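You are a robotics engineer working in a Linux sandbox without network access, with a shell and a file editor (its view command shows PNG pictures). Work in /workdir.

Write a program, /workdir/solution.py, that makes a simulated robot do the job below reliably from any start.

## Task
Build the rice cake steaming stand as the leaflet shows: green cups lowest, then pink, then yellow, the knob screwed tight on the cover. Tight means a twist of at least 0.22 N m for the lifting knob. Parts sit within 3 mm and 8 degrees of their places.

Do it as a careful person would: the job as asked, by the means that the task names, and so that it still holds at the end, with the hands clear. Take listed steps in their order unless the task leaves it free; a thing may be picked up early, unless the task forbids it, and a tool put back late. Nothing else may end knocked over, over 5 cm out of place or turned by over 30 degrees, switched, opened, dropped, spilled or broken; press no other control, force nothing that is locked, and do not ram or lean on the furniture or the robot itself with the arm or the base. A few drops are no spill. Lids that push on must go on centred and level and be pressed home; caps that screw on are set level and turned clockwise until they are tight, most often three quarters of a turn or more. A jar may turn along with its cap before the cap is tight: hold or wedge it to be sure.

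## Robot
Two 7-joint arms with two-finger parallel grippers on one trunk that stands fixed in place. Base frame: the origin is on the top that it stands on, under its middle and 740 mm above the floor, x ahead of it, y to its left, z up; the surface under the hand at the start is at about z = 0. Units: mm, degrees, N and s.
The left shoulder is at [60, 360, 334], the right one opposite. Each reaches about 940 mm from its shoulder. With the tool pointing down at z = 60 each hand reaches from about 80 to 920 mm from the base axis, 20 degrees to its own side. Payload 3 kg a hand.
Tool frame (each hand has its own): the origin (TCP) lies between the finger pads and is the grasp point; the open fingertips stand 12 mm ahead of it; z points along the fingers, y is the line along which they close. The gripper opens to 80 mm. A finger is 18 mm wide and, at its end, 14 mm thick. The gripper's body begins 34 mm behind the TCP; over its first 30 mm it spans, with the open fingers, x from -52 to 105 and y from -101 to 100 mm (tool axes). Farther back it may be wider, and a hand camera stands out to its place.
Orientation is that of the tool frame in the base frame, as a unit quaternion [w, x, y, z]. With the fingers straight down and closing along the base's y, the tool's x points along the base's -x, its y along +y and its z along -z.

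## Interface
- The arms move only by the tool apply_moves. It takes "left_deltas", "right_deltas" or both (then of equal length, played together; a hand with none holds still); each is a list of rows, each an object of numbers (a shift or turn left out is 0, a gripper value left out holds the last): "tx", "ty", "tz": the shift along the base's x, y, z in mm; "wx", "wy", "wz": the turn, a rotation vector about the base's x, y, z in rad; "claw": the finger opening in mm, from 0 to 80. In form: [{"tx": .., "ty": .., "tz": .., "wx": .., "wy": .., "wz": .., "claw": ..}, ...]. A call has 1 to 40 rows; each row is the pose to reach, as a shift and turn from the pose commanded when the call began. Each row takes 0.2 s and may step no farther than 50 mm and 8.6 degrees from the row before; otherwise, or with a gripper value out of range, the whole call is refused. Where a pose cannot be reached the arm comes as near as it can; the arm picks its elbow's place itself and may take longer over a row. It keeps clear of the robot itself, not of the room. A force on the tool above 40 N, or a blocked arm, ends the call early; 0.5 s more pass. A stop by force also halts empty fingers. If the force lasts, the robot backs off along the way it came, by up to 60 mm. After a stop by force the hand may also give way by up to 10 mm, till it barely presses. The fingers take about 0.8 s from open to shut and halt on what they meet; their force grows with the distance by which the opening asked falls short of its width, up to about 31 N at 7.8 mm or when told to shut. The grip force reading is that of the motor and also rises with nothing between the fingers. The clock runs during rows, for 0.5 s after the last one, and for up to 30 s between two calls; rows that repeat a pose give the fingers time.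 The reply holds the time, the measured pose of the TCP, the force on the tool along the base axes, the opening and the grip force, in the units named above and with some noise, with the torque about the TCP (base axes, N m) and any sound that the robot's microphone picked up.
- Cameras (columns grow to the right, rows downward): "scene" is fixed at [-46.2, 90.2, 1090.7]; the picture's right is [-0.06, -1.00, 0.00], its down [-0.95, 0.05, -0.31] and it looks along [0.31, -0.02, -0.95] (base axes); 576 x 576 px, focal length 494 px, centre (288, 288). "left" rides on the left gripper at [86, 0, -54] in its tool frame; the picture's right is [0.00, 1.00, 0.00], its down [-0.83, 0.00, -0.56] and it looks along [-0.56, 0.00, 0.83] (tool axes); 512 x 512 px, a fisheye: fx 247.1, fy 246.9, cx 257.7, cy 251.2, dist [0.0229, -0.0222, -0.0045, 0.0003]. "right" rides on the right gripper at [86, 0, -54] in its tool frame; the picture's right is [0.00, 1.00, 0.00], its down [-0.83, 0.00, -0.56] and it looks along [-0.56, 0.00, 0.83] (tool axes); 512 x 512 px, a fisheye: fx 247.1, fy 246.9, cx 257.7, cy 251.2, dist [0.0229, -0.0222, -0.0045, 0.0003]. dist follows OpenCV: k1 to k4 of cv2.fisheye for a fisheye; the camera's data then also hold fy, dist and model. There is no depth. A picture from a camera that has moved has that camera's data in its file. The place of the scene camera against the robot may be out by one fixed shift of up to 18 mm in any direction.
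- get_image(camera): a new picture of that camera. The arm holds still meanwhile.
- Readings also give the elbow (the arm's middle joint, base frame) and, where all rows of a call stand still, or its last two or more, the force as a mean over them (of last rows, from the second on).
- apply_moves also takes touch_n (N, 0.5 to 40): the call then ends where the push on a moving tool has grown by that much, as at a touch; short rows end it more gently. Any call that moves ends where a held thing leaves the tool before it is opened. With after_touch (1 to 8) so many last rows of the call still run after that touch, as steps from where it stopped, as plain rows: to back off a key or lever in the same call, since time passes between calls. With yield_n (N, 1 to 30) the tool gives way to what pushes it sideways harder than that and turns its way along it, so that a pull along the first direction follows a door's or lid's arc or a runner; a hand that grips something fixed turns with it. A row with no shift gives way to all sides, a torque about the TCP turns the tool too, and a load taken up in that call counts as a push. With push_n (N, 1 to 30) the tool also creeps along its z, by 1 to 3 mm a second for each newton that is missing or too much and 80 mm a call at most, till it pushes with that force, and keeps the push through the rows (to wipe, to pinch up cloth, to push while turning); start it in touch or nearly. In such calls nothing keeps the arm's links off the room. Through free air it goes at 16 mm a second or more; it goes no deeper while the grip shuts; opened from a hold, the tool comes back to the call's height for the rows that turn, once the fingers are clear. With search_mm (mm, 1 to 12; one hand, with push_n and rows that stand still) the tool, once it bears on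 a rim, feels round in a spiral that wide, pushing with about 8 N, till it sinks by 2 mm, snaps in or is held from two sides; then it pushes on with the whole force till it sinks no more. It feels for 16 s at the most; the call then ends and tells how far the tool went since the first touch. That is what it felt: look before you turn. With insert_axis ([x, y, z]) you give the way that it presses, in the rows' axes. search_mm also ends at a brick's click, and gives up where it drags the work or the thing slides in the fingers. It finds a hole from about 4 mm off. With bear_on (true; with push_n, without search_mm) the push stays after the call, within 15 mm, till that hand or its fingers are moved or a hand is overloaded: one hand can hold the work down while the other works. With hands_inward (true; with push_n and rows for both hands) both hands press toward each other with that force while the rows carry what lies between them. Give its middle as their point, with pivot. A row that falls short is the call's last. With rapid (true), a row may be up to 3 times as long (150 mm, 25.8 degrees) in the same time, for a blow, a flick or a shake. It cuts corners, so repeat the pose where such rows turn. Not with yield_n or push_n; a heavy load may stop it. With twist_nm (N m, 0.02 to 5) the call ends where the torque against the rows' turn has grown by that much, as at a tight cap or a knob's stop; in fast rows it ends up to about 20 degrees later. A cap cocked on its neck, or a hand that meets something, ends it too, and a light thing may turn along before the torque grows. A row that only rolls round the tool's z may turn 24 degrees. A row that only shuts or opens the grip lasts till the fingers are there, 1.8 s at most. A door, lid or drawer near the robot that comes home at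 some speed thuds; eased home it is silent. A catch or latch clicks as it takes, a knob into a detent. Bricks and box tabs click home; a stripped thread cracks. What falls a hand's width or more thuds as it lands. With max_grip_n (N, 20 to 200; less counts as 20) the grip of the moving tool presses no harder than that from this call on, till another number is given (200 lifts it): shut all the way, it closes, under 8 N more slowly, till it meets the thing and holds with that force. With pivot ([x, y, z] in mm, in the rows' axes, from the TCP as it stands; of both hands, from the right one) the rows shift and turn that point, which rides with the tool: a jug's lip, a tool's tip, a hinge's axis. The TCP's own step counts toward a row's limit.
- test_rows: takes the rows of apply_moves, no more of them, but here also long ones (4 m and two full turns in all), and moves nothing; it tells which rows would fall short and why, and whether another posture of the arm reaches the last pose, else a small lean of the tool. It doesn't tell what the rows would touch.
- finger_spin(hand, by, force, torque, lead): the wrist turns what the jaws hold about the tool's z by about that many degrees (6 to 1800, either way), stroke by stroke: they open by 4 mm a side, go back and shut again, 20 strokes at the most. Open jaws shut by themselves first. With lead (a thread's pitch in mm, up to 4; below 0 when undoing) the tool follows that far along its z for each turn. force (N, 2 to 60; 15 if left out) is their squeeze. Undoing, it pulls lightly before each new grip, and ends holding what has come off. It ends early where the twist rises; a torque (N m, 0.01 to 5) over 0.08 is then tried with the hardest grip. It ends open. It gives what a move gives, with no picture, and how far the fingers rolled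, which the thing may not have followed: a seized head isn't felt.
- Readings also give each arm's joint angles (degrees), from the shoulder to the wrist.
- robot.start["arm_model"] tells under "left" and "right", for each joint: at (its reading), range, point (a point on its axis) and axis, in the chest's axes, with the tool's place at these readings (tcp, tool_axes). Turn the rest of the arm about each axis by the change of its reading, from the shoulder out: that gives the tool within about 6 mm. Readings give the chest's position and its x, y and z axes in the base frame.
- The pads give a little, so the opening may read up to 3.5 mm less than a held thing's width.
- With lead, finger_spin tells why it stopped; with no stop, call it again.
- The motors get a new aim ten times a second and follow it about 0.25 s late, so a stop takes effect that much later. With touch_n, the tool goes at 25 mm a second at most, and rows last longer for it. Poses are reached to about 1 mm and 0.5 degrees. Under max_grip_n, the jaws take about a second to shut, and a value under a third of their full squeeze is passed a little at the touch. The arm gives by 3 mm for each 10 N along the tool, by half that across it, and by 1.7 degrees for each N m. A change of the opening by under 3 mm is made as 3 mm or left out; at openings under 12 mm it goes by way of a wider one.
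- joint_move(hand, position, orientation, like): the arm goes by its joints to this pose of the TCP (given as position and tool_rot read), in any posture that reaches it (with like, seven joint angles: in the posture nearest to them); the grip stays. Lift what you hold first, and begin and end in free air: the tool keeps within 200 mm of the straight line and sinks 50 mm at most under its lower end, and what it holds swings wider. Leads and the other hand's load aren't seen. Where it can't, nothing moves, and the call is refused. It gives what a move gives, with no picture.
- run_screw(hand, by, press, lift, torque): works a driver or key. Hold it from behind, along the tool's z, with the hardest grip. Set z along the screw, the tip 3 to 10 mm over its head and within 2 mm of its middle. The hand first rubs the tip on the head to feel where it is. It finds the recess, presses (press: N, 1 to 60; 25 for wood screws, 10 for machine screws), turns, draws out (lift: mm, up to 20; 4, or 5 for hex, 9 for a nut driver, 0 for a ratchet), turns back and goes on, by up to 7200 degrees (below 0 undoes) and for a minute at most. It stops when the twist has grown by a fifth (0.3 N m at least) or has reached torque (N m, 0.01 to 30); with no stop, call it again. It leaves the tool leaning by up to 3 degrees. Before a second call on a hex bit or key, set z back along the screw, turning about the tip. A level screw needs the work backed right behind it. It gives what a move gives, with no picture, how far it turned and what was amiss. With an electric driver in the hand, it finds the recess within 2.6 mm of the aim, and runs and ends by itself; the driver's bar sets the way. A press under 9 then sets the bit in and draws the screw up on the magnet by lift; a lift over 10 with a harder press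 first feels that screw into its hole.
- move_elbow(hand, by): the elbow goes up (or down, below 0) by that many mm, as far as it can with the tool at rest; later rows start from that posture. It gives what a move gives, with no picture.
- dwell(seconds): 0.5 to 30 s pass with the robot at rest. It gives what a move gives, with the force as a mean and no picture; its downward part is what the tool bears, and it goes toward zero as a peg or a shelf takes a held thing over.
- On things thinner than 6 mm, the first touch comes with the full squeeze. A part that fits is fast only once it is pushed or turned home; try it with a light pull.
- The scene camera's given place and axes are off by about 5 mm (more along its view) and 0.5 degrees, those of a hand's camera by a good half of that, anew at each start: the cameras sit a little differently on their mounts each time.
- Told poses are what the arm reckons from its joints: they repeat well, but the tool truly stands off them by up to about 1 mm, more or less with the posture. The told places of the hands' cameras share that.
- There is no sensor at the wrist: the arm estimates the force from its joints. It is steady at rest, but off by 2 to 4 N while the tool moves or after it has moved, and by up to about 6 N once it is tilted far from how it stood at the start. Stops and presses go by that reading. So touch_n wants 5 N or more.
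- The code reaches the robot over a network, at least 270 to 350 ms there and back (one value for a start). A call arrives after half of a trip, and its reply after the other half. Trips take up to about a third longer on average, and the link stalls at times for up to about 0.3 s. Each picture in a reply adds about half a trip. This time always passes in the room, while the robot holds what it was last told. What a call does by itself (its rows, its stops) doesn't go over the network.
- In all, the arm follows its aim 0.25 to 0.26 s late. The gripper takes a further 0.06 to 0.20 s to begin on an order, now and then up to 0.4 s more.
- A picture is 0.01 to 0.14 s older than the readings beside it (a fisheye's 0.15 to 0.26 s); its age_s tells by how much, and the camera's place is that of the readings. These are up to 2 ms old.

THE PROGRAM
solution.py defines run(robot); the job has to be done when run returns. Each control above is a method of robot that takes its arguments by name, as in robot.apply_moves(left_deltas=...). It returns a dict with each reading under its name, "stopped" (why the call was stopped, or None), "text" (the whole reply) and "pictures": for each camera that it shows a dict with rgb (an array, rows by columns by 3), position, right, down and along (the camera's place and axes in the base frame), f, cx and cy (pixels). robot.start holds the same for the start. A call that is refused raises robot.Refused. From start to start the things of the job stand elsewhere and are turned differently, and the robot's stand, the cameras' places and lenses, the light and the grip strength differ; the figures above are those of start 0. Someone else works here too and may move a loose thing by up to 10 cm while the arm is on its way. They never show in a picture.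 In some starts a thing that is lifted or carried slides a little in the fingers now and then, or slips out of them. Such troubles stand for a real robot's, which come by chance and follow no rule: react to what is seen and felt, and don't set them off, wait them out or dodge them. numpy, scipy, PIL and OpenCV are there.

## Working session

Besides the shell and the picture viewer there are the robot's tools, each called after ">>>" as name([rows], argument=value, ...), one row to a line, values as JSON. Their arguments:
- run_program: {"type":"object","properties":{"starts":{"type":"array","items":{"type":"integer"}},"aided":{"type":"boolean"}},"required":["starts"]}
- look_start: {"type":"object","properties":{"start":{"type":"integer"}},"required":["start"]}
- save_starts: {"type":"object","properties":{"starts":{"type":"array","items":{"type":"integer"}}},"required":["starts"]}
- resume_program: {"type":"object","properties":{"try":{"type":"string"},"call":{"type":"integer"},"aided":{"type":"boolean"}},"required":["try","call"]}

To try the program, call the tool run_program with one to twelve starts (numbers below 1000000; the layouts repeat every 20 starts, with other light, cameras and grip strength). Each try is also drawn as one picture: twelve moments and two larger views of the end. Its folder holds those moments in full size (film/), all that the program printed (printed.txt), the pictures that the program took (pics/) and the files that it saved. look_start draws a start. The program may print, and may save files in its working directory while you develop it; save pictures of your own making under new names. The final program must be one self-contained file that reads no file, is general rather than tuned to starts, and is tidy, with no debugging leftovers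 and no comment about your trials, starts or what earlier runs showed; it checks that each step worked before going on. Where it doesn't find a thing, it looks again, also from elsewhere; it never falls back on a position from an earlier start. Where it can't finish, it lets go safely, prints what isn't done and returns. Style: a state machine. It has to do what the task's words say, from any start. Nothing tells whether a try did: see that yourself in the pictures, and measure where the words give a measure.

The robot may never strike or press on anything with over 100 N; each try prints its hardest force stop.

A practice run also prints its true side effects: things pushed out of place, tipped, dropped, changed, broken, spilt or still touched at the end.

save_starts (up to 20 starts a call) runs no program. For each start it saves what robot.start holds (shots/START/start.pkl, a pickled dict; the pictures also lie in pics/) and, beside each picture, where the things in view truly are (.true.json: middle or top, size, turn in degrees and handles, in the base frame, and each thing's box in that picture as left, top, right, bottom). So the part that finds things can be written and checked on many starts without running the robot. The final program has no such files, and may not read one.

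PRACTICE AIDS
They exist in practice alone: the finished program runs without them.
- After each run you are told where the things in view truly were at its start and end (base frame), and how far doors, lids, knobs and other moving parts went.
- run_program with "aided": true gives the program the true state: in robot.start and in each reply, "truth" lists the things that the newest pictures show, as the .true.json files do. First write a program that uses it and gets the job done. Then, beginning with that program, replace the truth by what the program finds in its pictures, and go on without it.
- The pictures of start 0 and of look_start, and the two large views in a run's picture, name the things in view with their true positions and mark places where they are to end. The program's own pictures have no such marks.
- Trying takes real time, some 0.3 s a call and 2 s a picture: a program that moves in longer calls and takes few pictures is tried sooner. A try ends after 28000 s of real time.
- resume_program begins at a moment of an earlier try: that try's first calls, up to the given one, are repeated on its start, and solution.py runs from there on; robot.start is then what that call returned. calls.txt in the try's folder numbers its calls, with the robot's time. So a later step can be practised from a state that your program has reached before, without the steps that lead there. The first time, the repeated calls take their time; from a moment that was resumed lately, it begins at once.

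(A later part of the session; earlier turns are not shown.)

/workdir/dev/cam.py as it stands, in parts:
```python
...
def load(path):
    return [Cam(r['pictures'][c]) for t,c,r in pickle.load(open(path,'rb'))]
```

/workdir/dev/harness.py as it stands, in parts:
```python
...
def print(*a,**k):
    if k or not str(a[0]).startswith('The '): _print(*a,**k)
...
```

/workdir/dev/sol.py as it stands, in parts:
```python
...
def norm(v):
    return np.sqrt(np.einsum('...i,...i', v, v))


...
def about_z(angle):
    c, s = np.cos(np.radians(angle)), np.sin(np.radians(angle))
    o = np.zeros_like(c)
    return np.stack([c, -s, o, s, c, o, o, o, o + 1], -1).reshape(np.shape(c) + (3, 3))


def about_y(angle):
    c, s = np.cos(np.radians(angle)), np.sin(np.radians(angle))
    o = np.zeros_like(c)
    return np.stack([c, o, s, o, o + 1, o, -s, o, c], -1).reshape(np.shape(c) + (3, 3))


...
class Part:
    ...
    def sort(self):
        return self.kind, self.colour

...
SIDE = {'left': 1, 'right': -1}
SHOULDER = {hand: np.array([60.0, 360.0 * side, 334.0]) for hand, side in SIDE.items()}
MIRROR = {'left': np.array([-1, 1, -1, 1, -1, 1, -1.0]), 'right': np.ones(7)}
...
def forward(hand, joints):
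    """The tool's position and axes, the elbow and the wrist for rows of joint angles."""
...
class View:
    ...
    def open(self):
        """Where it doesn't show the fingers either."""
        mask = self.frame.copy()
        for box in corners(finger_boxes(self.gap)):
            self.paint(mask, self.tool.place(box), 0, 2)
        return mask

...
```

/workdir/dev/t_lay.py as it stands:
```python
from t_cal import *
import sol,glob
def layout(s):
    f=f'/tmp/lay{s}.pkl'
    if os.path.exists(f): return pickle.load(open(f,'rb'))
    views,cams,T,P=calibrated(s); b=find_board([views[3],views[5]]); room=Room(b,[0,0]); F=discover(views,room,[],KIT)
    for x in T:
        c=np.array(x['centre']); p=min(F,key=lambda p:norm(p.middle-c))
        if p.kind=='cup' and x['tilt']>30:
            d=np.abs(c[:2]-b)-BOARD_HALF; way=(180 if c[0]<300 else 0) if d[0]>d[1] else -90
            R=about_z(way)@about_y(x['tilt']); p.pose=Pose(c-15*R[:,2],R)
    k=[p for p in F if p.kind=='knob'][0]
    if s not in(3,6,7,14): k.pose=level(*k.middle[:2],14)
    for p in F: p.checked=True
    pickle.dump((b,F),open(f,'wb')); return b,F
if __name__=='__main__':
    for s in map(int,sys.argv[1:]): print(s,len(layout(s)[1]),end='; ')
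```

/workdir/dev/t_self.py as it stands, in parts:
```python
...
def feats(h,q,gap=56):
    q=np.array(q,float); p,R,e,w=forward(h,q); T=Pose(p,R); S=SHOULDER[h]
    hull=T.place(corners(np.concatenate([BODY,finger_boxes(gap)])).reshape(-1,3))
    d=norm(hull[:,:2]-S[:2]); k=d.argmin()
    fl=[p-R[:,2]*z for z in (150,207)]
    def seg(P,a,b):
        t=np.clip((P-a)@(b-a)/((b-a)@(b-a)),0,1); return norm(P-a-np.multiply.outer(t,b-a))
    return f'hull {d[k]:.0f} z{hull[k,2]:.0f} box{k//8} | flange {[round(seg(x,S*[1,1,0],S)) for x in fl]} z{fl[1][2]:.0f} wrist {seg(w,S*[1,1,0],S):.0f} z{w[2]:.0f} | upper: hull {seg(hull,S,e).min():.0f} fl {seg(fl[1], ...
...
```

```bash
cd /workdir/dev; grep -h "out of reach" /workdir/runs/013_start{3,14,15}/log.txt | sed -E 's/np.float64\(([^)]*)\)/\1/g; s/, /,/g' | sed -E 's/\{.*\} -> //' | cut -c1-300 | head -30; grep -h "out of reach" /workdir/runs/013_start{3,14,15}/calls.txt | head -5 | cut -c1-600; echo; ./lg 013_start3 | sed -n '/^8[0-9] /,/^99 /p' | cut -c1-220 | head -40
```

```text
104 223s apply l [305.0,116.7,139.9] [164,61,-90,168,100,47,-62] g 43.4 F [-1.7,-0.9,-1.1] T 0.11 left hand out of reach,approached as far as the arm can: row 25 (row 25: joint 1 at its end (1 is at the shoulder); short by 12.0 mm and 2.0 degrees)
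296 583s apply r [301.6,350.5,139.2] [35,69,62,69,-56,73,-102] g 44.2 F [-1.0,1.0,1.0] T -0.07 right hand out of reach,approached as far as the arm can: row 24 (row 24: the arm would meet the other arm; short by 11.0 mm and 1.0 degrees)
313 626s apply r [325.6,364.3,133.4] [39,72,61,60,-59,76,1] g 43.2 F [1.6,0.7,0.6] T 0.02 right hand out of reach,approached as far as the arm can: row 27 (row 27: the arm would meet the other arm; short by 23.0 mm and 2.0 degrees)
332 677s apply r [326.9,364.0,140.8] [38,74,65,59,-64,79,20] g 44.4 F [0.9,0.2,0.8] T -0.08 right hand out of reach,approached as far as the arm can: row 24 (row 24: the arm would meet the other arm; short by 7.0 mm and 0.0 degrees)
351 727s apply r [334.1,359.7,154.9] [45,62,44,61,-40,71,-30] g 43.4 F [0.0,-0.2,0.5] T -0.16 right hand out of reach,approached as far as the arm can: row 28 (row 28: the arm would meet the other arm; short by 18.0 mm and 2.0 degrees)
369 775s apply r [338.9,357.5,141.0] [48,60,36,63,-34,67,-44] g 43.2 F [1.1,0.1,0.1] T -0.09 right hand out of reach,approached as far as the arm can: row 26 (row 26: the arm would meet the other arm; short by 23.0 mm and 2.0 degrees)
387 822s apply r [331.6,360.5,140.4] [40,68,56,60,-55,75,36] g 45.2 F [0.9,-0.2,0.0] T 0.09 right hand out of reach,approached as far as the arm can: row 26 (row 26: the arm would meet the other arm; short by 22.0 mm and 1.0 degrees)
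405 865s apply r [319.3,365.4,126.2] [35,84,81,59,-80,85,53] g 44.2 F [0.7,0.7,0.4] T -0.12 right hand out of reach,approached as far as the arm can: row 27 (row 27: the arm would meet the other arm; short by 19.0 mm and 1.0 degrees)
425 920s apply r [316.5,367.5,190.4] [37,77,79,57,-74,88,-70] g 43.2 F [1.4,-0.4,0.7] T 0.01 right hand out of reach,approached as far as the arm can: row 27 (row 27: the arm would meet the other arm; short by 11.0 mm and 1.0 degrees)
444 970s apply r [322.6,364.4,134.4] [38,74,65,60,-63,78,70] g 44.2 F [1.0,-0.2,0.1] T -0.2 right hand out of reach,approached as far as the arm can: row 26 (row 26: the arm would meet the other arm; short by 11.0 mm and 1.0 degrees)
463 1020s apply r [320.7,366.6,128.8] [37,77,69,60,-67,79,32] g 43.2 F [0.6,0.3,0.9] T -0.17 right hand out of reach,approached as far as the arm can: row 26 (row 26: the arm would meet the other arm; short by 10.0 mm and 1.0 degrees)
169 318s apply r [318.7,366.0,135.6] [35,88,87,60,-87,89,22] g 43.7 F [-0.7,-1.0,-0.2] T -0.13 right hand out of reach,approached as far as the arm can: row 26 (row 26: the arm would meet the other arm; short by 15.0 mm and 1.0 degrees)
189 369s apply r [323.3,362.9,131.2] [38,74,64,60,-63,77,-11] g 43.7 F [-0.9,-0.2,-0.2] T 0.04 right hand out of reach,approached as far as the arm can: row 25 (row 25: the arm would meet the other arm; short by 7.0 mm and 0.0 degrees)
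208 421s apply r [333.1,354.0,127.3] [42,66,50,63,-50,72,36] g 43.7 F [0.3,-0.3,-0.5] T -0.18 right hand out of reach,approached as far as the arm can: row 27 (row 27: the arm would meet the other arm; short by 23.0 mm and 2.0 degrees)
228 472s apply r [323.3,358.1,151.8] [38,68,60,63,-56,75,-29] g 43.7 F [0.0,-0.1,0.4] T -0.17 right hand out of reach,approached as far as the arm can: row 24 (row 24: the arm would meet the other arm; short by 12.0 mm and 1.0 degrees)
431 839s apply r [298.0,343.9,119.7] [31,86,84,67,-82,88,-61] g 43.7 F [1.7,-0.9,-1.0] T -0.06 right hand out of reach,approached as far as the arm can: row 21 (row 21: the arm would meet the other arm; short by 5.0 mm and 2.0 degrees) hardest press of base,trunk or arm so far: 34 N stops so far: 1
451 888s apply r [321.8,364.4,125.3] [38,75,66,60,-65,78,68] g 43.7 F [0.1,0.2,-0.8] T -0.13 right hand out of reach,approached as far as the arm can: row 26 (row 26: the arm would meet the other arm; short by 9.0 mm and 0.0 degrees) hardest press of base,trunk or arm so far: 34 N stops so far: 1
472 938s apply r [323.8,362.8,128.9] [38,73,63,60,-62,77,96] g 43.7 F [-0.3,-0.9,0.2] T -0.11 right hand out of reach,approached as far as the arm can: row 26 (row 26: the arm would meet the other arm; short by 10.0 mm and 0.0 degrees) hardest press of base,trunk or arm so far: 34 N stops so far: 1
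493 994s apply r [309.0,355.8,157.0] [33,75,74,66,-70,81,-74] g 43.7 F [-0.2,0.0,0.4] T -0.01 right hand out of reach,approached as far as the arm can: row 24 (row 24: the arm would meet the other arm; short by 6.0 mm and 1.0 degrees) hardest press of base,trunk or arm so far: 34 N stops so far: 1
511 1042s apply r [313.8,359.7,135.1] [34,79,74,63,-72,81,2] g 43.7 F [1.0,-1.6,0.1] T -0.17 right hand out of reach,approached as far as the arm can: row 26 (row 26: the arm would meet the other arm; short by 14.0 mm and 1.0 degrees) hardest press of base,trunk or arm so far: 34 N stops so far: 1
531 1099s apply r [325.5,361.0,133.1] [38,72,62,61,-61,76,-100] g 43.7 F [-0.5,-0.3,-0.3] T 0.01 right hand out of reach,approached as far as the arm can: row 26 (row 26: the arm would meet the other arm; short by 10.0 mm and 1.0 degrees) hardest press of base,trunk or arm so far: 34 N stops so far:
552 1151s apply r [279.3,334.5,122.4] [29,87,86,73,-84,89,-20] g 43.7 F [-0.8,-0.2,1.4] T 0.02 right hand out of reach,approached as far as the arm can: row 11 (row 11: the arm would meet the other arm; short by 3.0 mm and 0.0 degrees) hardest press of base,trunk or arm so far: 34 N stops so far: 1
573 1200s apply r [299.1,347.1,157.7] [31,74,73,70,-69,80,51] g 43.7 F [0.1,-0.5,-0.1] T -0.18 right hand out of reach,approached as far as the arm can: row 1 (row 1: the arm would meet the other arm; short by 8.0 mm and 1.0 degrees) hardest press of base,trunk or arm so far: 34 N stops so far: 1
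594 1253s apply r [317.7,363.8,126.1] [35,86,83,60,-83,87,30] g 43.7 F [0.3,0.0,0.1] T 0.0 right hand out of reach,approached as far as the arm can: row 26 (row 26: the arm would meet the other arm; short by 8.0 mm and 0.0 degrees) hardest press of base,trunk or arm so far: 34 N stops so far: 1
612 1300s apply r [322.8,364.7,126.9] [37,78,71,60,-71,80,-118] g 43.7 F [-0.5,-0.6,0.7] T -0.14 right hand out of reach,approached as far as the arm can: row 27 (row 27: the arm would meet the other arm; short by 18.0 mm and 2.0 degrees) hardest press of base,trunk or arm so far: 34 N stops so far:
166 329s apply l [186.8,-359.2,90.0] [30,90,80,73,-61,72,-75] g 56.4 F [0.1,0.5,0.5] T 0.36 left hand out of reach,approached as far as the arm can: row 2 (row 2: the arm would meet the robot's body; short by 4.0 mm and 0.0 degrees)
192 392s apply l [206.4,-353.0,116.1] [33,71,61,76,-31,62,-84] g 56.4 F [0.4,-1.8,-0.1] T 0.26 left hand out of reach,approached as far as the arm can: row 28 (row 28: the arm would meet the other arm; short by 22.0 mm and 2.0 degrees)
219 458s apply l [186.1,-359.9,85.2] [32,84,72,73,-47,67,-80] g 56.4 F [0.7,-1.9,1.4] T 0.23 left hand out of reach,approached as far as the arm can: row 4 (row 4: the arm would meet the robot's body; short by 8.0 mm and 0.0 degrees)
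382 861s apply l [271.5,81.6,119.8] [152,-1,-84,174,40,-18,-15] g 43.1 F [-1.6,-1.0,-0.4] T -0.02 left hand out of reach,approached as far as the arm can: row 2 (row 2: joint 1,4 at its end (1 is at the shoulder); short by 6.0 mm and 0.0 degrees)
383 863s apply l [271.5,82.6,117.9] [162,-2,-94,173,42,-18,-17] g 43.1 F [-2.0,-0.6,0.0] T 0.13 left hand out of reach,approached as far as the arm can: row 3 (row 3: joint 1,4 at its end (1 is at the shoulder); short by 5.0 mm and 0.0 degrees)

80 153s apply l {'tx': -0.27,'ty': -0.02,'tz': 83.5,'wy': -0.01} -> [304.5,50.6,249.1] [26,-22,27,153,13,48,13] g 44.0 F [-1.4,0.8,-2.2] T -0.29
81 look left
    mark[find_placed] 0.63 tier [303.9,50.2,35.9] t0.3 y0.6
    tier [303.9,50.2,36.2] t0.0 y0.6
--- choose @81 step 2
    cpu 1.8
--- approach @81 step 2
82 157s apply l {'claw': 56.0} -> [304.8,50.6,248.6] [25,-22,27,153,13,48,13] g 56.0 F [-3.3,1.0,-3.3] T -0.27
83 160s joint l [35,-9,26,146,7,45,-50] -> [270.9,-17.3,215.1] [37,-9,24,146,6,45,-49] g 56.0 F [-0.3,2.2,0.3] T 0.11
84 162s joint l [45,4,24,140,0,42,-113] -> [219.5,-77.3,166.7] [42,5,27,140,0,42,-113] g 56.0 F [0.4,0.8,-0.7] T -0.04
85 164s joint l [36,20,28,132,4,49,-149] -> [232.6,-66.6,101.9] [35,20,29,132,4,49,-149] g 56.0 F [-1.1,0.3,0.2] T -0.05
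86 look left
    mark[approach] 0.82 green cup [232.1,-67.4,14.0] t0.0 y0.1
    green cup [232.1,-67.4,14.0] t0.0 y0.1
--- grasp @86 step 2
87 168s apply l {'tx': -0.49,'ty': -0.78,'tz': -60.44} -> [231.8,-66.8,40.9] [37,29,26,131,-1,42,-147] g 56.0 F [-1.1,0.3,0.0] T 0.02
88 169s apply l {'claw': 0.0} -> [231.8,-66.8,41.1] [37,29,26,131,-1,42,-147] g 43.4 F [-1.1,0.0,0.6] T 0.1
89 171s apply l {'tx': 0.43,'ty': 0.09,'tz': 60.4} -> [231.9,-67.5,101.6] [34,20,30,132,3,49,-148] g 43.4 F [-2.0,1.3,-2.8] T 0.08
--- carry @89 step 2
90 179s joint l [69,14,-10,122,4,57,-129] -> [317.1,-92.9,181.5] [66,14,-6,122,4,57,-128] g 43.4 F [-0.1,0.2,-2.1] T -0.03
91 181s joint l [105,7,-49,113,6,65,-109] -> [365.5,-116.8,323.9] [100,7,-44,113,5,65,-108] g 43.4 F [-2.4,1.5,-1.5] T -0.14
92 183s joint l [140,1,-88,104,8,72,-89] -> [401.2,-107.2,439.8] [137,2,-85,104,8,73,-90] g 43.4 F [-1.2,-0.2,-2.5] T 0.16
93 joint_move REFUSED it found no way there; nothing moved {'hand': '','position': [352.5,56.5,324.9],'like': [148.0,39.9,-111.7,129.0,28.7,85.0,-92.0],'orientation': [-0.1,0.8,0.6,0.0]}
94 190s apply l {'tx': -48.67,'ty': 163.73,'tz': -114.95,'wx': 0.39,'wy': 0.08,'wz': 0.47} -> [352.4,56.0,325.5] [112,-24,-59,130,-20,81,-47] g 43.4 F [-1.4,-1.9,-1.7] T -0.14
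95 joint_move REFUSED it found no way there; nothing moved {'hand': '','position': [275.8,154.1,352.9],'like': [156.2,78.7,-135.0,154.3,49.9,97.7,-95.0],'orientation': [0.0,0.7,0.7,-0.0]}
96 196s apply l {'tx': -76.6,'ty': 98.09,'tz': 27.36,'wx': -0.29,'wy': -0.17,'wz': 0.38} -> [275.3,154.3,352.9] [85,-63,-36,158,-30,76,-18] g 43.4 F [-2.5,1.2,-1.6] T -0.06
97 joint_move REFUSED it found no way there; nothing moved {'hand': '','position': [440.3,113.6,258.5],'like': [141.9,47.4,-111.7,152.1,84.2,54.5,-115.7],'orientation': [0.2,0.7,0.7,-0.1]}
98 203s apply l {'tx': 165.01,'ty': -40.67,'tz': -94.44,'wx': -0.34,'wy': -0.27,'wz': 0.02} -> [440.3,113.6,258.8] [84,-30,-62,158,-35,15,-37] g 43.4 F [-1.7,0.5,-0.9] T -0.01
99 joint_move REFUSED it found no way there; nothing moved {'hand': '','position': [453.3,150.4,172.0],'like': [127.7,16.0,-88.3,149.9,118.5,11.4,-136.3],'orientation': [0.3,0.5,0.8,-0.0]}
```

```bash
cd /workdir/dev; cat > t_self2.py <<'EOF'
from sol import *
import re,glob,ast
def segd(a,b,c,d):
    t=np.linspace(0,1,25)[:,None]
    return cdist(a+(b-a)*t,c+(d-c)*t).min()
def skel(h,q):
    tcp,R,e,w=forward(h,q); s=SHOULDER[h]
    return {'col':(s*[1,1,0],s),'up':(s,e),'fore':(e,w),'wr':(w,tcp-R[:,2]*207),'fl':(tcp-R[:,2]*207,tcp-R[:,2]*100),'hand':(tcp-R[:,2]*100,tcp)}
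rows=[]
for f in sorted(glob.glob('/workdir/runs/01[123]_*/log.txt')):
    last={}
    for l in open(f):
        l=re.sub(r'np.float64\(([^)]*)\)',r'\1',l)
        m=re.match(r'(\d+) \d+s (\w+) ([lr]) .*-> \[[^\]]*\] (\[[^\]]*\])(.*)',l)
        if m:
            h={'l':'left','r':'right'}[m[3]]; last[h]=np.array(ast.literal_eval(m[4]),float)
            o='left' if h=='right' else 'right'
            if o in last:
                kind='other' if 'other arm' in m[5] else 'body' if "robot's body" in m[5] else 'ok'
                rows.append((kind,f.split('/')[-2],m[1],h,last[h],last[o]))
        m=re.match(r'(\d+) joint_move REFUSED.*like.: (\[[^\]]*\])',l)
        if m: rows.append(('ref',f.split('/')[-2],m[1],None,np.array(ast.literal_eval(m[2]),float),dict(last)))
pickle=__import__('pickle'); pickle.dump(rows,open('/tmp/rows.pkl','wb'))
names=['up','fore','wr','fl','hand']
def dist(h,q,qo):
    o='left' if h=='right' else 'right'; A=skel(h,q); B=skel(o,qo)
    return {(a,b):segd(*A[a],*B[b]) for a in names for b in B}
for kind,run,n,h,q,qo in rows:
    if kind=='other':
        d=dist(h,q,qo); print(run,n,h,[(k,round(v)) for k,v in sorted(d.items(),key=lambda x:x[1])[:5]])
ok=[dist(h,q,qo) for kind,run,n,h,q,qo in rows if kind=='ok']
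print({k:round(min(d[k] for d in ok)) for k in ok[0]})
EOF
python3 t_self2.py | sed "s/'//g" | cut -c1-900
```

```text
013_start14 169 right [((wr, col), 253), ((wr, up), 253), ((fl, col), 253), ((fl, up), 253), ((hand, col), 254)]
013_start14 189 right [((wr, col), 266), ((wr, up), 266), ((fl, col), 266), ((fl, up), 266), ((hand, col), 267)]
013_start14 208 right [((wr, col), 261), ((wr, up), 261), ((fl, col), 261), ((fl, up), 261), ((hand, col), 264)]
013_start14 228 right [((fl, col), 262), ((fl, up), 262), ((hand, col), 262), ((wr, col), 264), ((wr, up), 264)]
013_start14 431 right [((hand, col), 242), ((fl, col), 245), ((wr, col), 248), ((wr, up), 248), ((fl, up), 248)]
013_start14 451 right [((wr, col), 259), ((wr, up), 259), ((fl, col), 259), ((fl, up), 259), ((hand, col), 260)]
013_start14 472 right [((fl, col), 270), ((fl, up), 270), ((wr, col), 270), ((wr, up), 270), ((hand, col), 271)]
013_start14 493 right [((fl, col), 250), ((fl, up), 250), ((hand, col), 250), ((wr, up), 252), ((wr, col), 253)]
013_start14 511 right [((hand, col), 259), ((fl, col), 260), ((fl, up), 261), ((wr, col), 262), ((wr, up), 262)]
013_start14 531 right [((fl, col), 267), ((fl, up), 267), ((wr, col), 267), ((wr, up), 267), ((hand, col), 268)]
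013_start14 552 right [((hand, col), 217), ((fl, col), 219), ((wr, col), 221), ((wr, up), 221), ((fl, up), 221)]
013_start14 573 right [((fl, col), 247), ((fl, up), 247), ((hand, col), 247), ((wr, col), 248), ((wr, up), 248)]
013_start14 594 right [((fl, col), 256), ((wr, col), 257), ((wr, up), 257), ((fl, up), 257), ((hand, col), 257)]
013_start14 612 right [((wr, col), 255), ((wr, up), 255), ((fl, col), 255), ((fl, up), 255), ((hand, col), 257)]
013_start15 192 left [((hand, col), 147), ((fl, col), 195), ((fl, up), 234), ((hand, up), 234), ((wr, col), 248)]
013_start15 451 right [((hand, col), 185), ((fl, col), 213), ((hand, up), 219), ((fl, up), 219), ((wr, up), 250)]
013_start3 296 right [((hand, col), 238), ((fl, col), 244), ((fl, up), 248), ((wr, col), 250), ((wr, up), 250)]
013_start3 313 right [((hand, col), 265), ((fl, col), 265), ((fl, up), 266), ((wr, col), 266), ((wr, up), 266)]
013_start3 332 right [((fl, col), 270), ((fl, up), 270), ((wr, col), 270), ((wr, up), 270), ((hand, col), 271)]
013_start3 351 right [((hand, col), 269), ((fl, col), 270), ((fl, up), 271), ((wr, col), 271), ((wr, up), 271)]
013_start3 369 right [((wr, col), 272), ((wr, up), 272), ((fl, col), 273), ((fl, up), 273), ((hand, col), 274)]
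013_start3 387 right [((fl, col), 275), ((fl, up), 275), ((wr, col), 275), ((wr, up), 275), ((hand, col), 278)]
013_start3 405 right [((hand, col), 266), ((fl, col), 267), ((fl, up), 267), ((wr, col), 267), ((wr, up), 267)]
013_start3 425 right [((fl, col), 260), ((fl, up), 260), ((hand, col), 260), ((hand, up), 263), ((wr, up), 265)]
013_start3 444 right [((hand, col), 262), ((fl, col), 262), ((fl, up), 262), ((wr, col), 263), ((wr, up), 263)]
013_start3 463 right [((hand, col), 258), ((fl, col), 260), ((fl, up), 261), ((wr, col), 262), ((wr, up), 262)]
{(up, col): 451, (up, up): 394, (up, fore): 394, (up, wr): 564, (up, fl): 583, (up, hand): 570, (fore, col): 246, (fore, up): 250, (fore, fore): 276, (fore, wr): 409, (fore, fl): 408, (fore, hand): 418, (wr, col): 197, (wr, up): 204, (wr, fore): 237, (wr, wr): 375, (wr, fl): 374, (wr, hand): 354, (fl, col): 172, (fl, up): 204, (fl, fore): 237, (fl, wr): 375, (fl, fl): 374, (fl, hand): 354, (hand, col): 122, (hand, up): 218, (hand, fore): 317, (hand, wr): 399, (hand, fl): 376, (hand, hand): 366}
```

```bash
cd /workdir/dev; cat >> t_self2.py <<'EOF'
print()
D=[dist(h,q,qo) for kind,run,n,h,q,qo in rows if kind=='other' and 'start15' not in run]
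for k in sorted(D[0],key=lambda k:np.std([d[k] for d in D]))[:6]: print(k,np.round([d[k] for d in D]).astype(int).tolist())
for kind,run,n,h,q,qo in rows:
    if kind=='other' and n in('169','552','296','192','451','351'):
        tcp,R,e,w=forward(h,q); o='left' if h=='right' else 'right'; print(run,n,q,tcp.round(),R[:,2].round(2),R[:,0].round(2),e.round(),w.round(),qo,[x.round() for x in forward(o,qo)[2:]])
EOF
python3 t_self2.py | sed "s/'//g" | tail -14 | cut -c1-400; grep -h "^169\|^168" /workdir/runs/013_start14/calls.txt | cut -c1-500; cat t_self.py | head -40
```

```text
(fl, hand) [393, 400, 405, 402, 408, 399, 407, 406, 408, 402, 399, 413, 395, 397, 402, 404, 401, 403, 411, 409, 405, 397, 402, 397]
(wr, hand) [393, 400, 405, 402, 408, 399, 407, 406, 408, 402, 399, 413, 395, 397, 402, 404, 401, 403, 411, 409, 405, 397, 402, 397]
(fore, hand) [477, 482, 486, 484, 493, 482, 488, 491, 492, 483, 486, 499, 479, 481, 487, 485, 482, 480, 488, 489, 488, 480, 484, 480]
(fore, up) [273, 281, 274, 278, 276, 274, 284, 275, 283, 282, 260, 277, 276, 273, 273, 279, 284, 277, 277, 286, 285, 277, 278, 278]
(fore, col) [273, 281, 274, 279, 276, 274, 284, 277, 283, 282, 260, 278, 276, 273, 273, 279, 284, 278, 277, 287, 285, 282, 278, 278]
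(fore, fl) [493, 498, 502, 494, 509, 498, 504, 501, 508, 498, 503, 510, 497, 497, 501, 500, 496, 491, 502, 501, 504, 484, 499, 497]
013_start14 169 [ 35.  88.  87.  60. -87.  89.  22.] [314. 364. 127.] [ 0.   -0.01 -1.  ] [-0.29 -0.96  0.01] [ 272. -111.  341.] [321. 278. 335.] [-71. -31.  -4. 145.  -2.  67.   2.] [array([ 25., 275., 647.]), array([130., 644., 566.])]
013_start14 451 [ 38.  75.  66.  60. -65.  78.  68.] [320. 365. 130.] [ 0.01 -0.   -1.  ] [-0.91 -0.41 -0.01] [ 261. -107.  383.] [322. 278. 337.] [-71. -31.  -4. 144.  -2.  67.   2.] [array([ 25., 275., 647.]), array([131., 645., 573.])]
013_start14 552 [ 29.  87.  86.  73. -84.  89. -20.] [275. 335. 121.] [-0.03 -0.04 -1.  ] [ 0.53 -0.85  0.02] [ 296. -135.  345.] [298. 258. 331.] [-71. -32.  -3. 145.  -2.  67.   2.] [array([ 24., 269., 646.]), array([135., 638., 571.])]
013_start15 192 [ 33.  71.  61.  76. -31.  62. -84.] [ 206. -354.  118.] [-0.48 -0.09 -0.87] [ 0.86  0.16 -0.49] [282. 130. 399.] [ 298. -248.  294.] [-82. -32.   6. 145.   3.  66.  -3.] [array([  55., -262.,  645.]), array([ 138., -638.,  571.])]
013_start15 451 [ 34.  82.  82.  64. -61.  71. -53.] [239. 408. 190.] [-0.33  0.23 -0.92] [ 0.77 -0.5  -0.4 ] [ 275. -116.  367.] [308. 275. 358.] [-71. -31.  -4. 144.  -2.  67.   2.] [array([ 25., 275., 647.]), array([131., 645., 573.])]
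013_start3 296 [  35.   69.   62.   69.  -56.   73. -102.] [298. 351. 138.] [-0.05  0.01 -1.  ] [ 0.96  0.26 -0.05] [ 271. -123.  411.] [314. 261. 344.] [-71. -32.  -3. 145.  -2.  67.   2.] [array([ 24., 269., 646.]), array([135., 638., 571.])]
013_start3 351 [ 45.  62.  44.  61. -40.  71. -30.] [329. 362. 156.] [-0.01 -0.   -1.  ] [ 0.42 -0.91 -0.  ] [ 236. -102.  430.] [323. 275. 363.] [-71. -31.  -4. 145.  -2.  67.   2.] [array([ 25., 275., 647.]), array([130., 644., 566.])]
168 318.4 s apply_moves
169 319.7 s apply_moves
from sol import *
import re,glob,ast
def feats(h,q,gap=56):
    q=np.array(q,float); p,R,e,w=forward(h,q); T=Pose(p,R); S=SHOULDER[h]
    hull=T.place(corners(np.concatenate([BODY,finger_boxes(gap)])).reshape(-1,3))
    d=norm(hull[:,:2]-S[:2]); k=d.argmin()
    fl=[p-R[:,2]*z for z in (150,207)]
    def seg(P,a,b):
        t=np.clip((P-a)@(b-a)/((b-a)@(b-a)),0,1); return norm(P-a-np.multiply.outer(t,b-a))
    return f'hull {d[k]:.0f} z{hull[k,2]:.0f} box{k//8} | flange {[round(seg(x,S*[1,1,0],S)) for x in fl]} z{fl[1][2]:.0f} wrist {seg(w,S*[1,1,0],S):.0f} z{w[2]:.0f} | upper: hull {seg(hull,S,e).min():.0f} fl {seg(fl[1],S,e):.0f} w {seg(w,S,e):.0f} | fore: hull {seg(hull,e,w).min():.0f} tilt {180-T.tilt:.0f}'
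if __name__=='__main__':
  print('boundary',feats('right',[15,12,-25,158,154,-27,-25],80)); print('boundary',feats('left',[96,-20,-69,168,128,-23,-74],80))
  ok=[]
  for f in glob.glob('/workdir/runs/011*/log.txt'):
    h='r'
    for l in open(f):
        l=re.sub(r'np.float64\(([^)]*)\)',r'\1',l)
        m=re.match(r'\d+ \d+s (joint|apply) ([lr]) .* -> \[.*?\] (\[.*?\])',l)
        if m:
            h={'l':'left','r':'right'}[m[2]]; q=ast.literal_eval(m[3])
            ok.append((h,q))
        m=re.search(r"REFUSED.*'position': (\[.*?\]), 'like': (\[.*?\])",l)
        if m:
            p,q=ast.literal_eval(m[1]),ast.literal_eval(m[2]); hh=min(SIDE,key=lambda h:norm(forward(h,q)[0]-p))
            print('REF',f[-9:-8],l.split()[0],hh[0],np.round(p).astype(int).tolist(),feats(hh,q))
  for h,q in sorted(ok,key=lambda x:float(feats(*x).split()[6].strip('[,')))[:8]: print('ok',q,feats(h,q))
  for h,q in sorted(ok,key=lambda x:float(feats(*x).split()[1]))[:8]: print('ok',q,feats(h,q))
```

```bash
cd /workdir/dev; cat > t_self3.py <<'EOF'
from t_self import *
for f in sorted(glob.glob('/workdir/runs/01[23]*/log.txt')):
    prev={}
    for l in open(f):
        l=re.sub(r'np.float64\(([^)]*)\)',r'\1',l)
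        m=re.match(r'\d+ \d+s (joint|apply) ([lr]) .* -> \[.*?\] (\[.*?\])',l)
        if m: prev[{'l':'left','r':'right'}[m[2]]]=ast.literal_eval(m[3])
        m=re.search(r"REFUSED.*'position': (\[.*?\]), 'like': (\[.*?\])",l)
        if m:
            p,q=ast.literal_eval(m[1]),ast.literal_eval(m[2]); hh=min(SIDE,key=lambda h:norm(forward(h,q)[0]-p))
            _,R,e,w=forward(hh,q); o='left' if hh=='right' else 'right'
            dd=min(norm(e+(w-e)*t-SHOULDER[o]) for t in np.linspace(0,1,20))
            if dd>290: print(f.split('/')[-2][4:],l.split()[0],hh[0],np.round(p).astype(int).tolist(),np.round(q).astype(int).tolist(),'from',prev[hh],'e',e.round().astype(int).tolist(),'w',w.round().astype(int).tolist(),feats(hh,q).split('|')[0:2])
EOF
python3 t_self3.py | sed "s/, /,/g; s/'//g" | cut -c1-260
```

```text
start14 513 r [551,-20,218] [24,26,23,102,-41,77,12] from [34,79,74,63,-72,81,2] e [237,-247,584] w [473,23,424] [hull 504 z282 box3 , flange [627,643] z388 wrist 570 z424 ]
start19 235 r [339,-580,131] [-38,1,-17,156,-120,-8,-27] from [-46,14,-11,152,-155,-32,10] e [111,-430,649] w [244,-618,331] [hull 226 z214 box1 , flange [302,282] z325 wrist 317 z331 ]
start19 237 r [353,-660,200] [-29,-13,-23,159,-86,16,-66] from [-54,2,1,153,-132,-8,-14] e [48,-390,659] w [241,-592,383] [hull 278 z276 box1 , flange [349,326] z374 wrist 299 z383 ]
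start3 93 l [352,56,325] [148,40,-112,129,29,85,-92] from [137,2,-85,104,8,73,-90] e [-51,200,596] w [302,37,543] [hull 334 z383 box0 , flange [481,513] z524 wrist 454 z543 ]
start3 95 l [276,154,353] [156,79,-135,154,50,98,-95] from [112,-24,-59,130,-20,81,-47] e [-190,186,453] w [188,167,559] [hull 198 z475 box1 , flange [334,363] z559 wrist 323 z559 ]
start3 97 l [440,114,258] [142,47,-112,152,84,54,-116] from [85,-63,-36,158,-30,76,-18] e [-60,169,570] w [309,160,436] [hull 304 z330 box1 , flange [392,379] z439 wrist 335 z436 ]
start3 99 l [453,150,172] [128,16,-88,150,118,11,-136] from [84,-30,-62,158,-35,15,-37] e [71,239,637] w [324,135,355] [hull 307 z230 box1 , flange [361,329] z342 wrist 347 z355 ]
start3 101 l [298,162,190] [113,-15,-65,148,153,-32,-157] from [132,-4,-107,166,-4,-21,-37] e [148,376,648] w [303,106,408] [hull 193 z250 box3 , flange [284,281] z394 wrist 359 z408 ]
start3 103 l [269,120,167] [133,-14,-71,151,139,-27,-132] from [164,70,-108,170,77,68,-57] e [151,343,647] w [224,64,380] [hull 199 z220 box3 , flange [285,275] z369 wrist 341 z380 ]
start3 217 l [441,88,227] [72,0,-20,143,109,-16,-109] from [46,14,4,134,65,1,-92] e [110,296,650] w [294,61,395] [hull 337 z233 box3 , flange [384,358] z397 wrist 385 z395 ]
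```

```bash
cd /workdir/dev; cat t_plan.py; cat /tmp/pl.sh
```

```text
from t_lay import *
class Fake:
    class Refused(Exception): pass
    def __init__(s,start): s.start=start; s.r=dict(start); s.n=0; s.trav=0
    def put(s,h,q):
        p,R=forward(h,q)[:2]; s.trav+=np.abs(q-s.r[h+'_joint angles']).max(); s.n+=1
        s.r.update({h+'_position':p,h+'_tool_rot':np.roll(Rotation.from_matrix(R).as_quat(),1),h+'_joint angles':q}); return dict(s.r,stopped=None)
    def joint_move(s,hand,like,**k): return s.put(hand,np.array(like))
    def apply_moves(s,**k):
        h='left' if 'left_deltas' in k else 'right'; row=k[h+'_deltas'][-1]; H=s.job.hands[h]
        if 'claw' in row:
            s.n+=1; s.r[h+'_finger_gap']=row['claw'] or HOLD_WIDTH[s.job.part.kind]; return dict(s.r,stopped=None)
        T=H.tool; T=Pose(T.p+[row['tx'],row['ty'],row['tz']],turn(np.degrees([row['wx'],row['wy'],row['wz']]))@T.R)
        Q=inverse(h,T)
        if not len(Q): return dict(s.r,stopped=None)
        return s.put(h,Q[norm(Q-H.joints).argmin()])
sol.Hand.look=lambda s:None
sol.fit=lambda *a,**k:None; sol.mark=lambda *a:1; sol.missing=lambda *a:False; sol.bore_yaw=lambda *a:None
class J(Job):
    def sight_load(s,*a): pass
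    def orient(s):
        for hand in s.hands.values(): s.view_of([hand], np.array([526, SIDE[hand.name]*110, BOARD_TOP]), 420, 0, -10)
        s.room=Room(s.b,s.room.tripod); s.stack=[p for p in s.F if p.kind=='base']
        for h in s.hands.values(): h.home=None
        return s.calibrate
    def survey(s):
        sol.discover=lambda *a:list(s.keep); sol.best_views=lambda *a:[]
        s.keep=s.loose or [p for p in s.F if p.kind!='base']; s.find_placed=lambda *a:False
        r=Job.survey(s); del s.find_placed; return r
    def inspect(s):
        sol.identify=lambda *a,**k:(s.part,1); return Job.inspect(s)
    def grasp(s):
        s.notes.append(f'{s.hand.name[0]}{s.reach.cost:.0f}'); return Job.grasp(s)
    def carry(s):
        r=Job.carry(s)
        if r==s.put_aside: s.notes[-1]+=f'[shift {desc(s.part)}]'
        return r
    def screw(s): s.stack.append(s.hand.load); return None
_fr=sol.find_route
def fr(hand,obstacles,goal,dice):
    t=time.time()
    try: return _fr(hand,obstacles,goal,dice)
    except Setback:
        pickle.dump((hand.name,hand.joints,hand.load,obstacles,goal),open(f'/tmp/rf_{s}_{len(job.stack)}_{hand.name}.pkl','wb')); raise
sol.find_route=fr
sol.print=lambda *a:(print('   ',len(job.stack),*a) if not a[0].startswith('The') else None)
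for s in map(int,sys.argv[1:]):
    d=pickle.load(open(f'/workdir/shots/{s}/start.pkl','rb')); r=Fake(d); job=r.job=J(r); job.b,job.F=layout(s); job.notes=[]
    for p in job.F: p.checked=p.kind in FLAT or (p.kind=='cup' and p.pose.tilt<5)
    t=time.time(); job.run(job.clear)
    print(s,len(job.stack),f'{time.time()-t:.0f}s calls {r.n} trav {r.trav:.0f}',*job.notes,flush=True)
cd /workdir/dev; for s in "$@"; do echo $s; done | OMP_NUM_THREADS=1 OPENBLAS_NUM_THREADS=1 xargs -P2 -n1 timeout 200 python3 t_plan.py
```

```bash
cd /workdir/dev; W=200 ./sb 013_start14 "did not go into" 9 3 | head -60
```

```text
267 554s joint l [16,-11,28,150,10,31,-38] -> [390.7,48.4,221.7] [16,-10,28,150,10,31,-38] g 43.7 F [0.9,0.4,0.6]
268 556s joint l [27,-34,22,166,27,43,-64] -> [289.2,108.3,237.9] [27,-34,21,166,26,43,-63] g 43.7 F [0.9,-0.4,1.3]
269 557s joint l [18,-21,40,168,27,18,-34] -> [301.7,78.4,178.0] [19,-20,39,168,26,18,-33] g 43.7 F [0.9,0.4,-0.2]
270 559s joint l [9,-7,59,169,28,-6,-4] -> [270.4,33.9,144.0] [10,-7,58,169,29,-6,-5] g 43.7 F [1.7,0.2,1.3]
271 look left
    load pink cup [11.2,0.2,25.9] t157.8 y-28.8 rod base [305.5,-0.6,13.7] t0.1 y0.9 top tier [305.4,-0.3,79.6] t0.0 y0.9
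--- seat @271 step 7
272 561s apply l {tx: 1.0,ty: -1.14,tz: -23.15,wx: -0.01} -> [271.7,33.1,120.8] [-47,-6,109,170,6,-13,13] g 43.7 F [0.5,0.2,0.8]
273 563s apply l {tx: -0.3,ty: -0.34,tz: -17.95} -> [272.1,32.6,109.3] [-65,-8,123,169,-6,-15,22] g 43.7 F [-0.1,0.5,1.2] STOP5
!!! setback the cup did not go into its seat
--
372 744s joint r [23,7,16,129,2,47,-36] -> [464.8,-24.6,213.8] [21,7,18,128,2,48,-36] g 45.2 F [0.8,0.0,-0.3] hardest press of base,trunk or arm so far: 34 N stops so far: 1
373 746s joint r [25,10,18,128,1,52,-78] -> [428.7,-6.5,187.4] [24,10,18,128,1,52,-78] g 45.2 F [-0.2,0.9,0.2] hardest press of base,trunk or arm so far: 34 N stops so far: 1
374 748s joint r [27,14,20,126,1,56,-121] -> [391.5,8.4,163.5] [26,14,21,127,0,55,-120] g 45.2 F [0.0,-0.5,0.6] hardest press of base,trunk or arm so far: 34 N stops so far: 1
375 750s joint r [29,17,22,125,0,60,-163] -> [353.0,19.4,142.5] [28,17,23,125,-1,60,-162] g 45.2 F [-0.8,1.0,0.7] hardest press of base,trunk or arm so far: 34 N stops so far: 1
376 look right
    load pink cup [7.6,-0.2,24.9] t157.2 y-0.6 rod base [312.0,-7.8,13.7] t0.1 y0.9 top tier [311.8,-7.5,80.1] t0.1 y-10.1
--- seat @376 step 10
377 752s apply r {tx: 0.47,ty: 2.06,tz: -23.35,wx: -0.01,wy: 0.01,wz: 0.03} -> [352.5,21.9,119.5] [29,21,22,124,-2,58,-163] g 45.2 F [-1.1,0.7,-0.2] hardest press of base,trunk or 
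378 754s apply r {tx: 0.97,ty: -0.44,tz: -18.35,wz: -0.01} -> [353.6,21.7,104.1] [29,23,22,124,-3,56,-162] g 45.2 F [-0.6,1.2,2.6] hardest press of base,trunk or arm so far: 34 N stops
!!! setback the cup did not go into its seat
--- recover @378 step 10
379 756s apply r {tz: 47.98} -> [353.7,21.4,152.1] [28,17,24,124,-1,63,-163] g 45.2 F [0.7,-0.5,-0.1] hardest press of base,trunk or arm so far: 34 N stops so far: 1
--- carry @379 step 10
380 757s joint r [27,18,24,124,-2,61,-163] -> [353.9,21.1,142.0] [28,18,23,124,-2,61,-163] g 45.2 F [-0.3,-0.4,-0.2] hardest press of base,trunk or arm so far: 34 N stops so far: 1
381 look right
    load pink cup [8.9,-0.9,25.0] t156.8 y-2.1 rod base [311.7,-8.1,13.7] t0.1 y0.9 top tier [311.6,-7.7,80.3] t0.2 y-9.2
--- seat @381 step 10
382 758s apply r {tx: -1.69,ty: -0.11,tz: -22.01,wx: -0.01,wz: 0.02} -> [351.9,21.8,120.2] [28,21,23,124,-4,59,-162] g 45.2 F [0.3,-0.5,-0.3] hardest press of base,trunk or arm so fa
383 760s apply r {tx: 0.31,ty: -0.81,tz: -18.21} -> [352.6,21.1,104.4] [28,23,23,124,-4,57,-162] g 45.2 F [-0.4,1.4,2.4] hardest press of base,trunk or arm so far: 34 N stops so far: 1 s
!!! setback the cup did not go into its seat
```

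```bash
cd /workdir/dev; ./lg 013_start14 | sed -n '/^273 /,/^330 /p' | sed -E "s/hardest press of base,trunk or arm so far: 34 N stops so far: 1//; s/'//g; s/ T -?[0-9.]+//" | cut -c1-250 | head -75
```

```text
273 563s apply l {tx: -0.3,ty: -0.34,tz: -17.95} -> [272.1,32.6,109.3] [-65,-8,123,169,-6,-15,22] g 43.7 F [-0.1,0.5,1.2] stopped in row 5 (left hand): the force on the tool changed by as much as w
!!! setback the cup did not go into its seat
--- recover @273 step 7
274 564s apply l {tz: 53.67} -> [271.5,32.9,162.9] [4,-16,71,164,65,3,-32] g 43.7 F [-0.3,0.6,-0.2]
--- carry @274 step 7
275 567s joint l [9,-22,66,163,50,18,-4] -> [241.7,13.6,171.1] [8,-23,68,163,52,19,-6] g 43.7 F [0.4,-0.3,0.0]
276 569s joint l [14,-29,61,162,35,33,24] -> [217.5,20.5,185.0] [15,-28,60,162,34,32,24] g 43.7 F [0.1,0.4,-0.8]
277 571s joint l [15,-22,58,156,28,38,-15] -> [208.6,-9.9,194.4] [14,-22,59,156,29,38,-16] g 43.7 F [0.6,-0.2,-0.2]
278 572s joint l [16,-15,54,149,20,43,-55] -> [212.4,-33.0,203.8] [19,-14,51,150,18,42,-54] g 43.7 F [0.0,-0.6,0.0]
279 574s joint l [17,-8,50,143,12,48,-94] -> [225.9,-49.2,211.6] [19,-8,48,143,11,47,-93] g 43.7 F [0.6,-0.1,-1.1]
280 576s joint l [18,-1,47,137,4,53,-134] -> [251.5,-59.2,213.7] [20,-1,45,137,4,52,-133] g 43.7 F [0.0,-0.2,0.1]
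281 578s joint l [19,6,43,130,-4,58,-173] -> [286.5,-62.5,209.8] [18,6,44,130,-4,58,-173] g 43.7 F [-0.8,-1.1,-0.1]
282 580s joint l [21,16,44,132,-22,60,-186] -> [272.6,-34.4,144.0] [22,16,43,132,-22,60,-186] g 43.7 F [0.6,-0.3,-1.2]
283 look left
    load pink cup [10.8,-0.1,25.6] t158.8 y-30.7 rod base [311.8,-7.1,13.7] t0.1 y0.9 top tier [311.7,-6.8,79.2] t0.0 y-9.7
--- seat @283 step 7
284 581s apply l {tx: -0.14,ty: 0.68,tz: -24.03,wx: -0.02,wy: 0.01,wz: -0.04} -> [271.5,-33.6,119.5] [22,19,42,132,-25,56,-186] g 43.7 F [1.0,-0.3,-0.5]
285 583s apply l {tx: 0.96,ty: -0.12,tz: -17.53} -> [272.9,-34.1,102.6] [23,22,41,132,-28,55,-184] g 43.7 F [0.7,-2.0,-0.5]
286 584s apply l {tx: -0.44,ty: 0.38,tz: -4.13} -> [272.8,-33.4,98.4] [23,22,40,132,-28,55,-184] g 43.7 F [0.5,-1.9,-0.6]
--- release @286 step 7
287 586s apply l {claw: 56.0} -> [272.9,-33.4,98.3] [23,22,40,132,-28,55,-184] g 55.8 F [1.8,-0.8,-0.9]
288 587s apply l {tx: -0.44,ty: -0.32,tz: 44.67} -> [272.0,-32.8,143.1] [20,15,44,133,-22,58,-189] g 55.8 F [1.5,-0.2,-0.7]
289 look left
    mark[find_placed] 0.81 pink cup [272.4,-32.0,70.0] t0.7 y-28.4
    pink cup [272.4,-32.0,70.2] t0.0 y-28.4
--- choose @289 step 8
--- approach @289 step 8
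290 589s apply l {claw: 56.0} -> [272.0,-33.3,142.8] [20,15,44,133,-22,58,-189] g 55.8 F [1.1,-0.4,-0.5]
291 592s joint l [25,27,35,120,-7,42,-129] -> [334.9,-138.8,128.6] [24,28,36,120,-8,42,-128] g 55.8 F [-0.5,-1.2,-0.1]
292 594s joint l [29,39,25,107,8,26,-69] -> [447.8,-194.8,101.4] [30,39,25,107,9,26,-69] g 55.8 F [-0.4,-1.1,1.9]
293 look left
    mark[approach] 0.85 pink cup [446.2,-192.6,14.0] t0.0 y0.3
    pink cup [446.2,-192.6,14.0] t0.0 y0.3
--- grasp @293 step 8
294 598s apply l {tx: -1.56,ty: 2.19,tz: -59.95} -> [446.5,-192.8,42.0] [30,46,24,105,7,21,-70] g 55.8 F [-1.1,-0.5,0.7]
295 600s apply l {claw: 0.0} -> [446.6,-192.7,42.1] [30,46,24,105,7,21,-70] g 41.7 F [-1.2,-0.6,0.7]
296 601s apply l {tx: 0.77,ty: -1.58,tz: 59.4} -> [446.9,-193.5,100.8] [29,39,26,107,8,26,-69] g 41.7 F [-1.1,-0.6,0.3]
--- carry @296 step 8
297 603s joint l [35,24,22,119,0,28,-36] -> [396.6,-166.4,155.4] [35,25,22,119,-1,28,-36] g 41.7 F [-0.3,0.5,-0.1]
298 605s joint l [41,10,18,131,-8,30,-4] -> [352.6,-123.2,203.2] [44,10,15,131,-7,30,-5] g 41.7 F [-0.9,-0.9,-0.1]
299 607s joint l [61,-23,7,163,4,29,3] -> [212.5,-0.6,230.5] [60,-23,9,162,5,29,2] g 41.7 F [-1.1,-0.9,0.1]
300 608s joint l [43,-14,22,164,-15,16,28] -> [239.9,6.2,180.9] [42,-14,23,164,-15,16,27] g 41.7 F [1.3,0.6,0.0]
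301 610s joint l [25,-5,36,166,-35,3,52] -> [219.7,7.8,134.3] [25,-5,37,166,-33,4,51] g 41.7 F [0.1,-0.5,0.9]
302 612s joint l [23,-3,25,168,-29,-8,23] -> [284.1,32.6,143.7] [21,-3,25,167,-36,-7,29] g 41.7 F [-0.3,0.5,1.4]
303 look left
    load pink cup [11.7,-0.7,25.9] t157.7 y19.8 rod base [311.6,-7.2,13.7] t0.1 y0.9 top tier [311.5,-6.9,79.3] t0.1 y-10.9
--- seat @303 step 8
304 614s apply l {tx: 1.55,ty: -0.23,tz: -23.0,wy: -0.01,wz: -0.02} -> [285.8,32.3,120.7] [-17,11,56,153,-107,2,88] g 41.7 F [-0.8,0.9,0.4]
305 616s apply l {tx: -0.15,ty: 0.07,tz: -18.0} -> [285.3,32.3,102.7] [-17,17,57,152,-114,7,92] g 41.7 F [-0.5,0.3,0.4]
306 618s apply l {tx: 0.35,ty: 0.07,tz: -3.5} -> [285.4,32.4,98.8] [-17,18,56,152,-114,8,93] g 41.7 F [-2.3,3.0,2.1]
--- release @306 step 8
307 619s apply l {claw: 56.0} -> [285.5,32.4,98.8] [-17,18,56,152,-114,8,93] g 55.8 F [0.3,-0.1,1.2]
308 621s apply l {tx: 0.15,ty: -0.03,tz: 44.9} -> [285.8,32.3,144.4] [-51,20,90,158,-91,12,68] g 55.8 F [0.2,0.2,1.6]
309 look left
    mark[find_placed] 0.77 pink cup [285.1,31.1,69.5] t0.7 y-35.7
    pink cup [285.1,31.1,70.2] t0.0 y-35.7
--- choose @309 step 9
--- approach @309 step 9
310 625s joint l [-62,32,104,160,-64,27,31] -> [283.8,31.9,176.0] [-62,32,103,160,-64,27,31] g 55.8 F [0.0,-0.1,0.2]
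311 628s joint l [-65,-1,46,147,-35,53,4] -> [407.2,548.2,161.3] [-67,-1,48,147,-35,53,4] g 55.8 F [-0.4,-1.4,-0.9]
312 630s joint l [-68,-34,-11,134,-6,79,-23] -> [109.4,735.2,439.8] [-67,-34,-12,135,-7,79,-22] g 55.8 F [0.1,0.5,0.0]
313 632s joint l [-70,-31,-4,145,-2,67,2] -> [159.0,726.8,364.3] [-71,-31,-4,144,-2,67,2] g 55.8 F [-0.8,0.0,0.0]
314 633s apply r {claw: 56.0} -> [158.4,-727.1,364.1] [-94,-33,16,144,10,68,-9] g 57.7 F [0.5,-0.3,-0.8]
315 635s joint r [-84,-9,37,148,17,45,-60] -> [358.0,-661.2,199.8] [-87,-9,40,148,18,45,-60] g 57.7 F [-0.3,-0.9,-1.1]
316 638s joint r [-73,15,57,151,25,22,-111] -> [482.5,-436.6,101.3] [-73,15,57,151,25,22,-110] g 57.7 F [0.2,-1.0,-0.3]
317 look right
    mark[approach] 0.77 pink cup [481.4,-437.5,0.0] t0.0 y0.1
    pink cup [481.4,-437.5,0.0] t0.0 y0.1
--- grasp @317 step 9
318 642s apply r {tx: -1.11,ty: -0.9,tz: -73.79} -> [481.2,-438.3,27.4] [-60,30,41,148,15,10,-108] g 57.7 F [1.1,-0.1,0.0]
319 644s apply r {claw: 0.0} -> [480.9,-438.2,27.6] [-61,30,42,149,16,10,-109] g 41.7 F [0.1,-0.1,-0.1]
320 645s apply r {tx: 1.22,ty: 1.21,tz: 73.9,wz: -0.01} -> [481.9,-436.4,101.6] [-75,16,58,151,24,22,-110] g 41.7 F [-0.1,-1.9,-1.5]
--- carry @320 step 9
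321 648s joint r [-32,-1,77,152,46,32,-119] -> [338.8,-47.3,142.6] [-28,0,73,152,45,32,-119] g 41.7 F [1.2,0.0,0.5]
322 look right
```

```bash
cd /workdir/dev; grep -m2 "hardest" /workdir/runs/013_start14/log.txt | sed -E 's/np.float64\(([^)]*)\)/\1/g; s/, /,/g' | cut -c1-400; cat > t_self4.py <<'EOF'
from sol import *
import pickle
rows=pickle.load(open('/tmp/rows.pkl','rb'))
def frames(hand,joints):
    q=np.asarray(joints,float)*MIRROR[hand]
    R1=about_z(q[0]); R3=R1@about_y(q[1])@about_z(q[2]); e=SHOULDER[hand]+R3@[82.5,0,316]
    R4=R3@about_y(q[3]); w=e+R4@[-82.5,0,384]; R5=R4@about_z(q[4]); R6=R5@about_y(q[5])
    return R1,R3,R4,R5,R6,e,w
T=np.linspace(0,1,15)[:,None]
def cap(a,b): return a+(b-a)*T
for sgn in (1,-1):
  for name in ('other','ok'):
    out=[]
    for kind,run,n,h,q,qo in rows:
        if kind!=name: continue
        o='left' if h=='right' else 'right'
        R1=frames(o,qo)[0]; S=SHOULDER[o]
        _,_,R4,R5,R6,e,w=frames(h,q)
        sh=cap(S-75*R1[:,1],S+75*R1[:,1])
        l5=cap(w+sgn*80*R5[:,1],w+sgn*80*R5[:,1]-150*R5[:,2])
        out.append(cdist(sh,l5).min())
    print(sgn,name,np.round(out).astype(int).tolist() if name=='other' else np.sort(np.round(out))[:20].astype(int).tolist())
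EOF
python3 t_self4.py
```

```text
351 705s apply l {'tz': -60.42} -> [485.8,-75.5,82.0] [26,32,16,128,-19,-2,-3] g 42.9 F [1.0,-0.7,0.7] T 0.18 the left forearm leant on something,up to 38 N hardest press of base,trunk or arm so far: 34 N stops so far: 1 stopped in row 9 (left hand): the arm was blocked (forearm on something outside); the commanded pose is now the measured one
352 706s apply l {'claw': 56.0} -> [485.9,-75.5,82.1] [26,32,16,128,-19,-2,-3] g 55.8 F [0.9,-0.5,1.0] T 0.18 the left forearm leant on something,up to 6 N hardest press of base,trunk or arm so far: 34 N stops so far: 1
1 other [127, 132, 125, 134, 136, 126, 135, 137, 137, 133, 130, 141, 130, 126, 268, 132, 131, 130, 135, 128, 125, 137, 137, 142, 129, 130]
1 ok [125, 125, 126, 127, 128, 128, 129, 130, 130, 131, 132, 132, 132, 132, 133, 133, 134, 134, 135, 135]
-1 other [274, 283, 276, 281, 274, 276, 286, 276, 283, 284, 254, 275, 277, 274, 135, 258, 272, 281, 286, 282, 281, 290, 286, 285, 280, 280]
-1 ok [129, 130, 130, 130, 132, 134, 135, 135, 136, 137, 137, 137, 139, 141, 142, 145, 147, 147, 149, 149]
```

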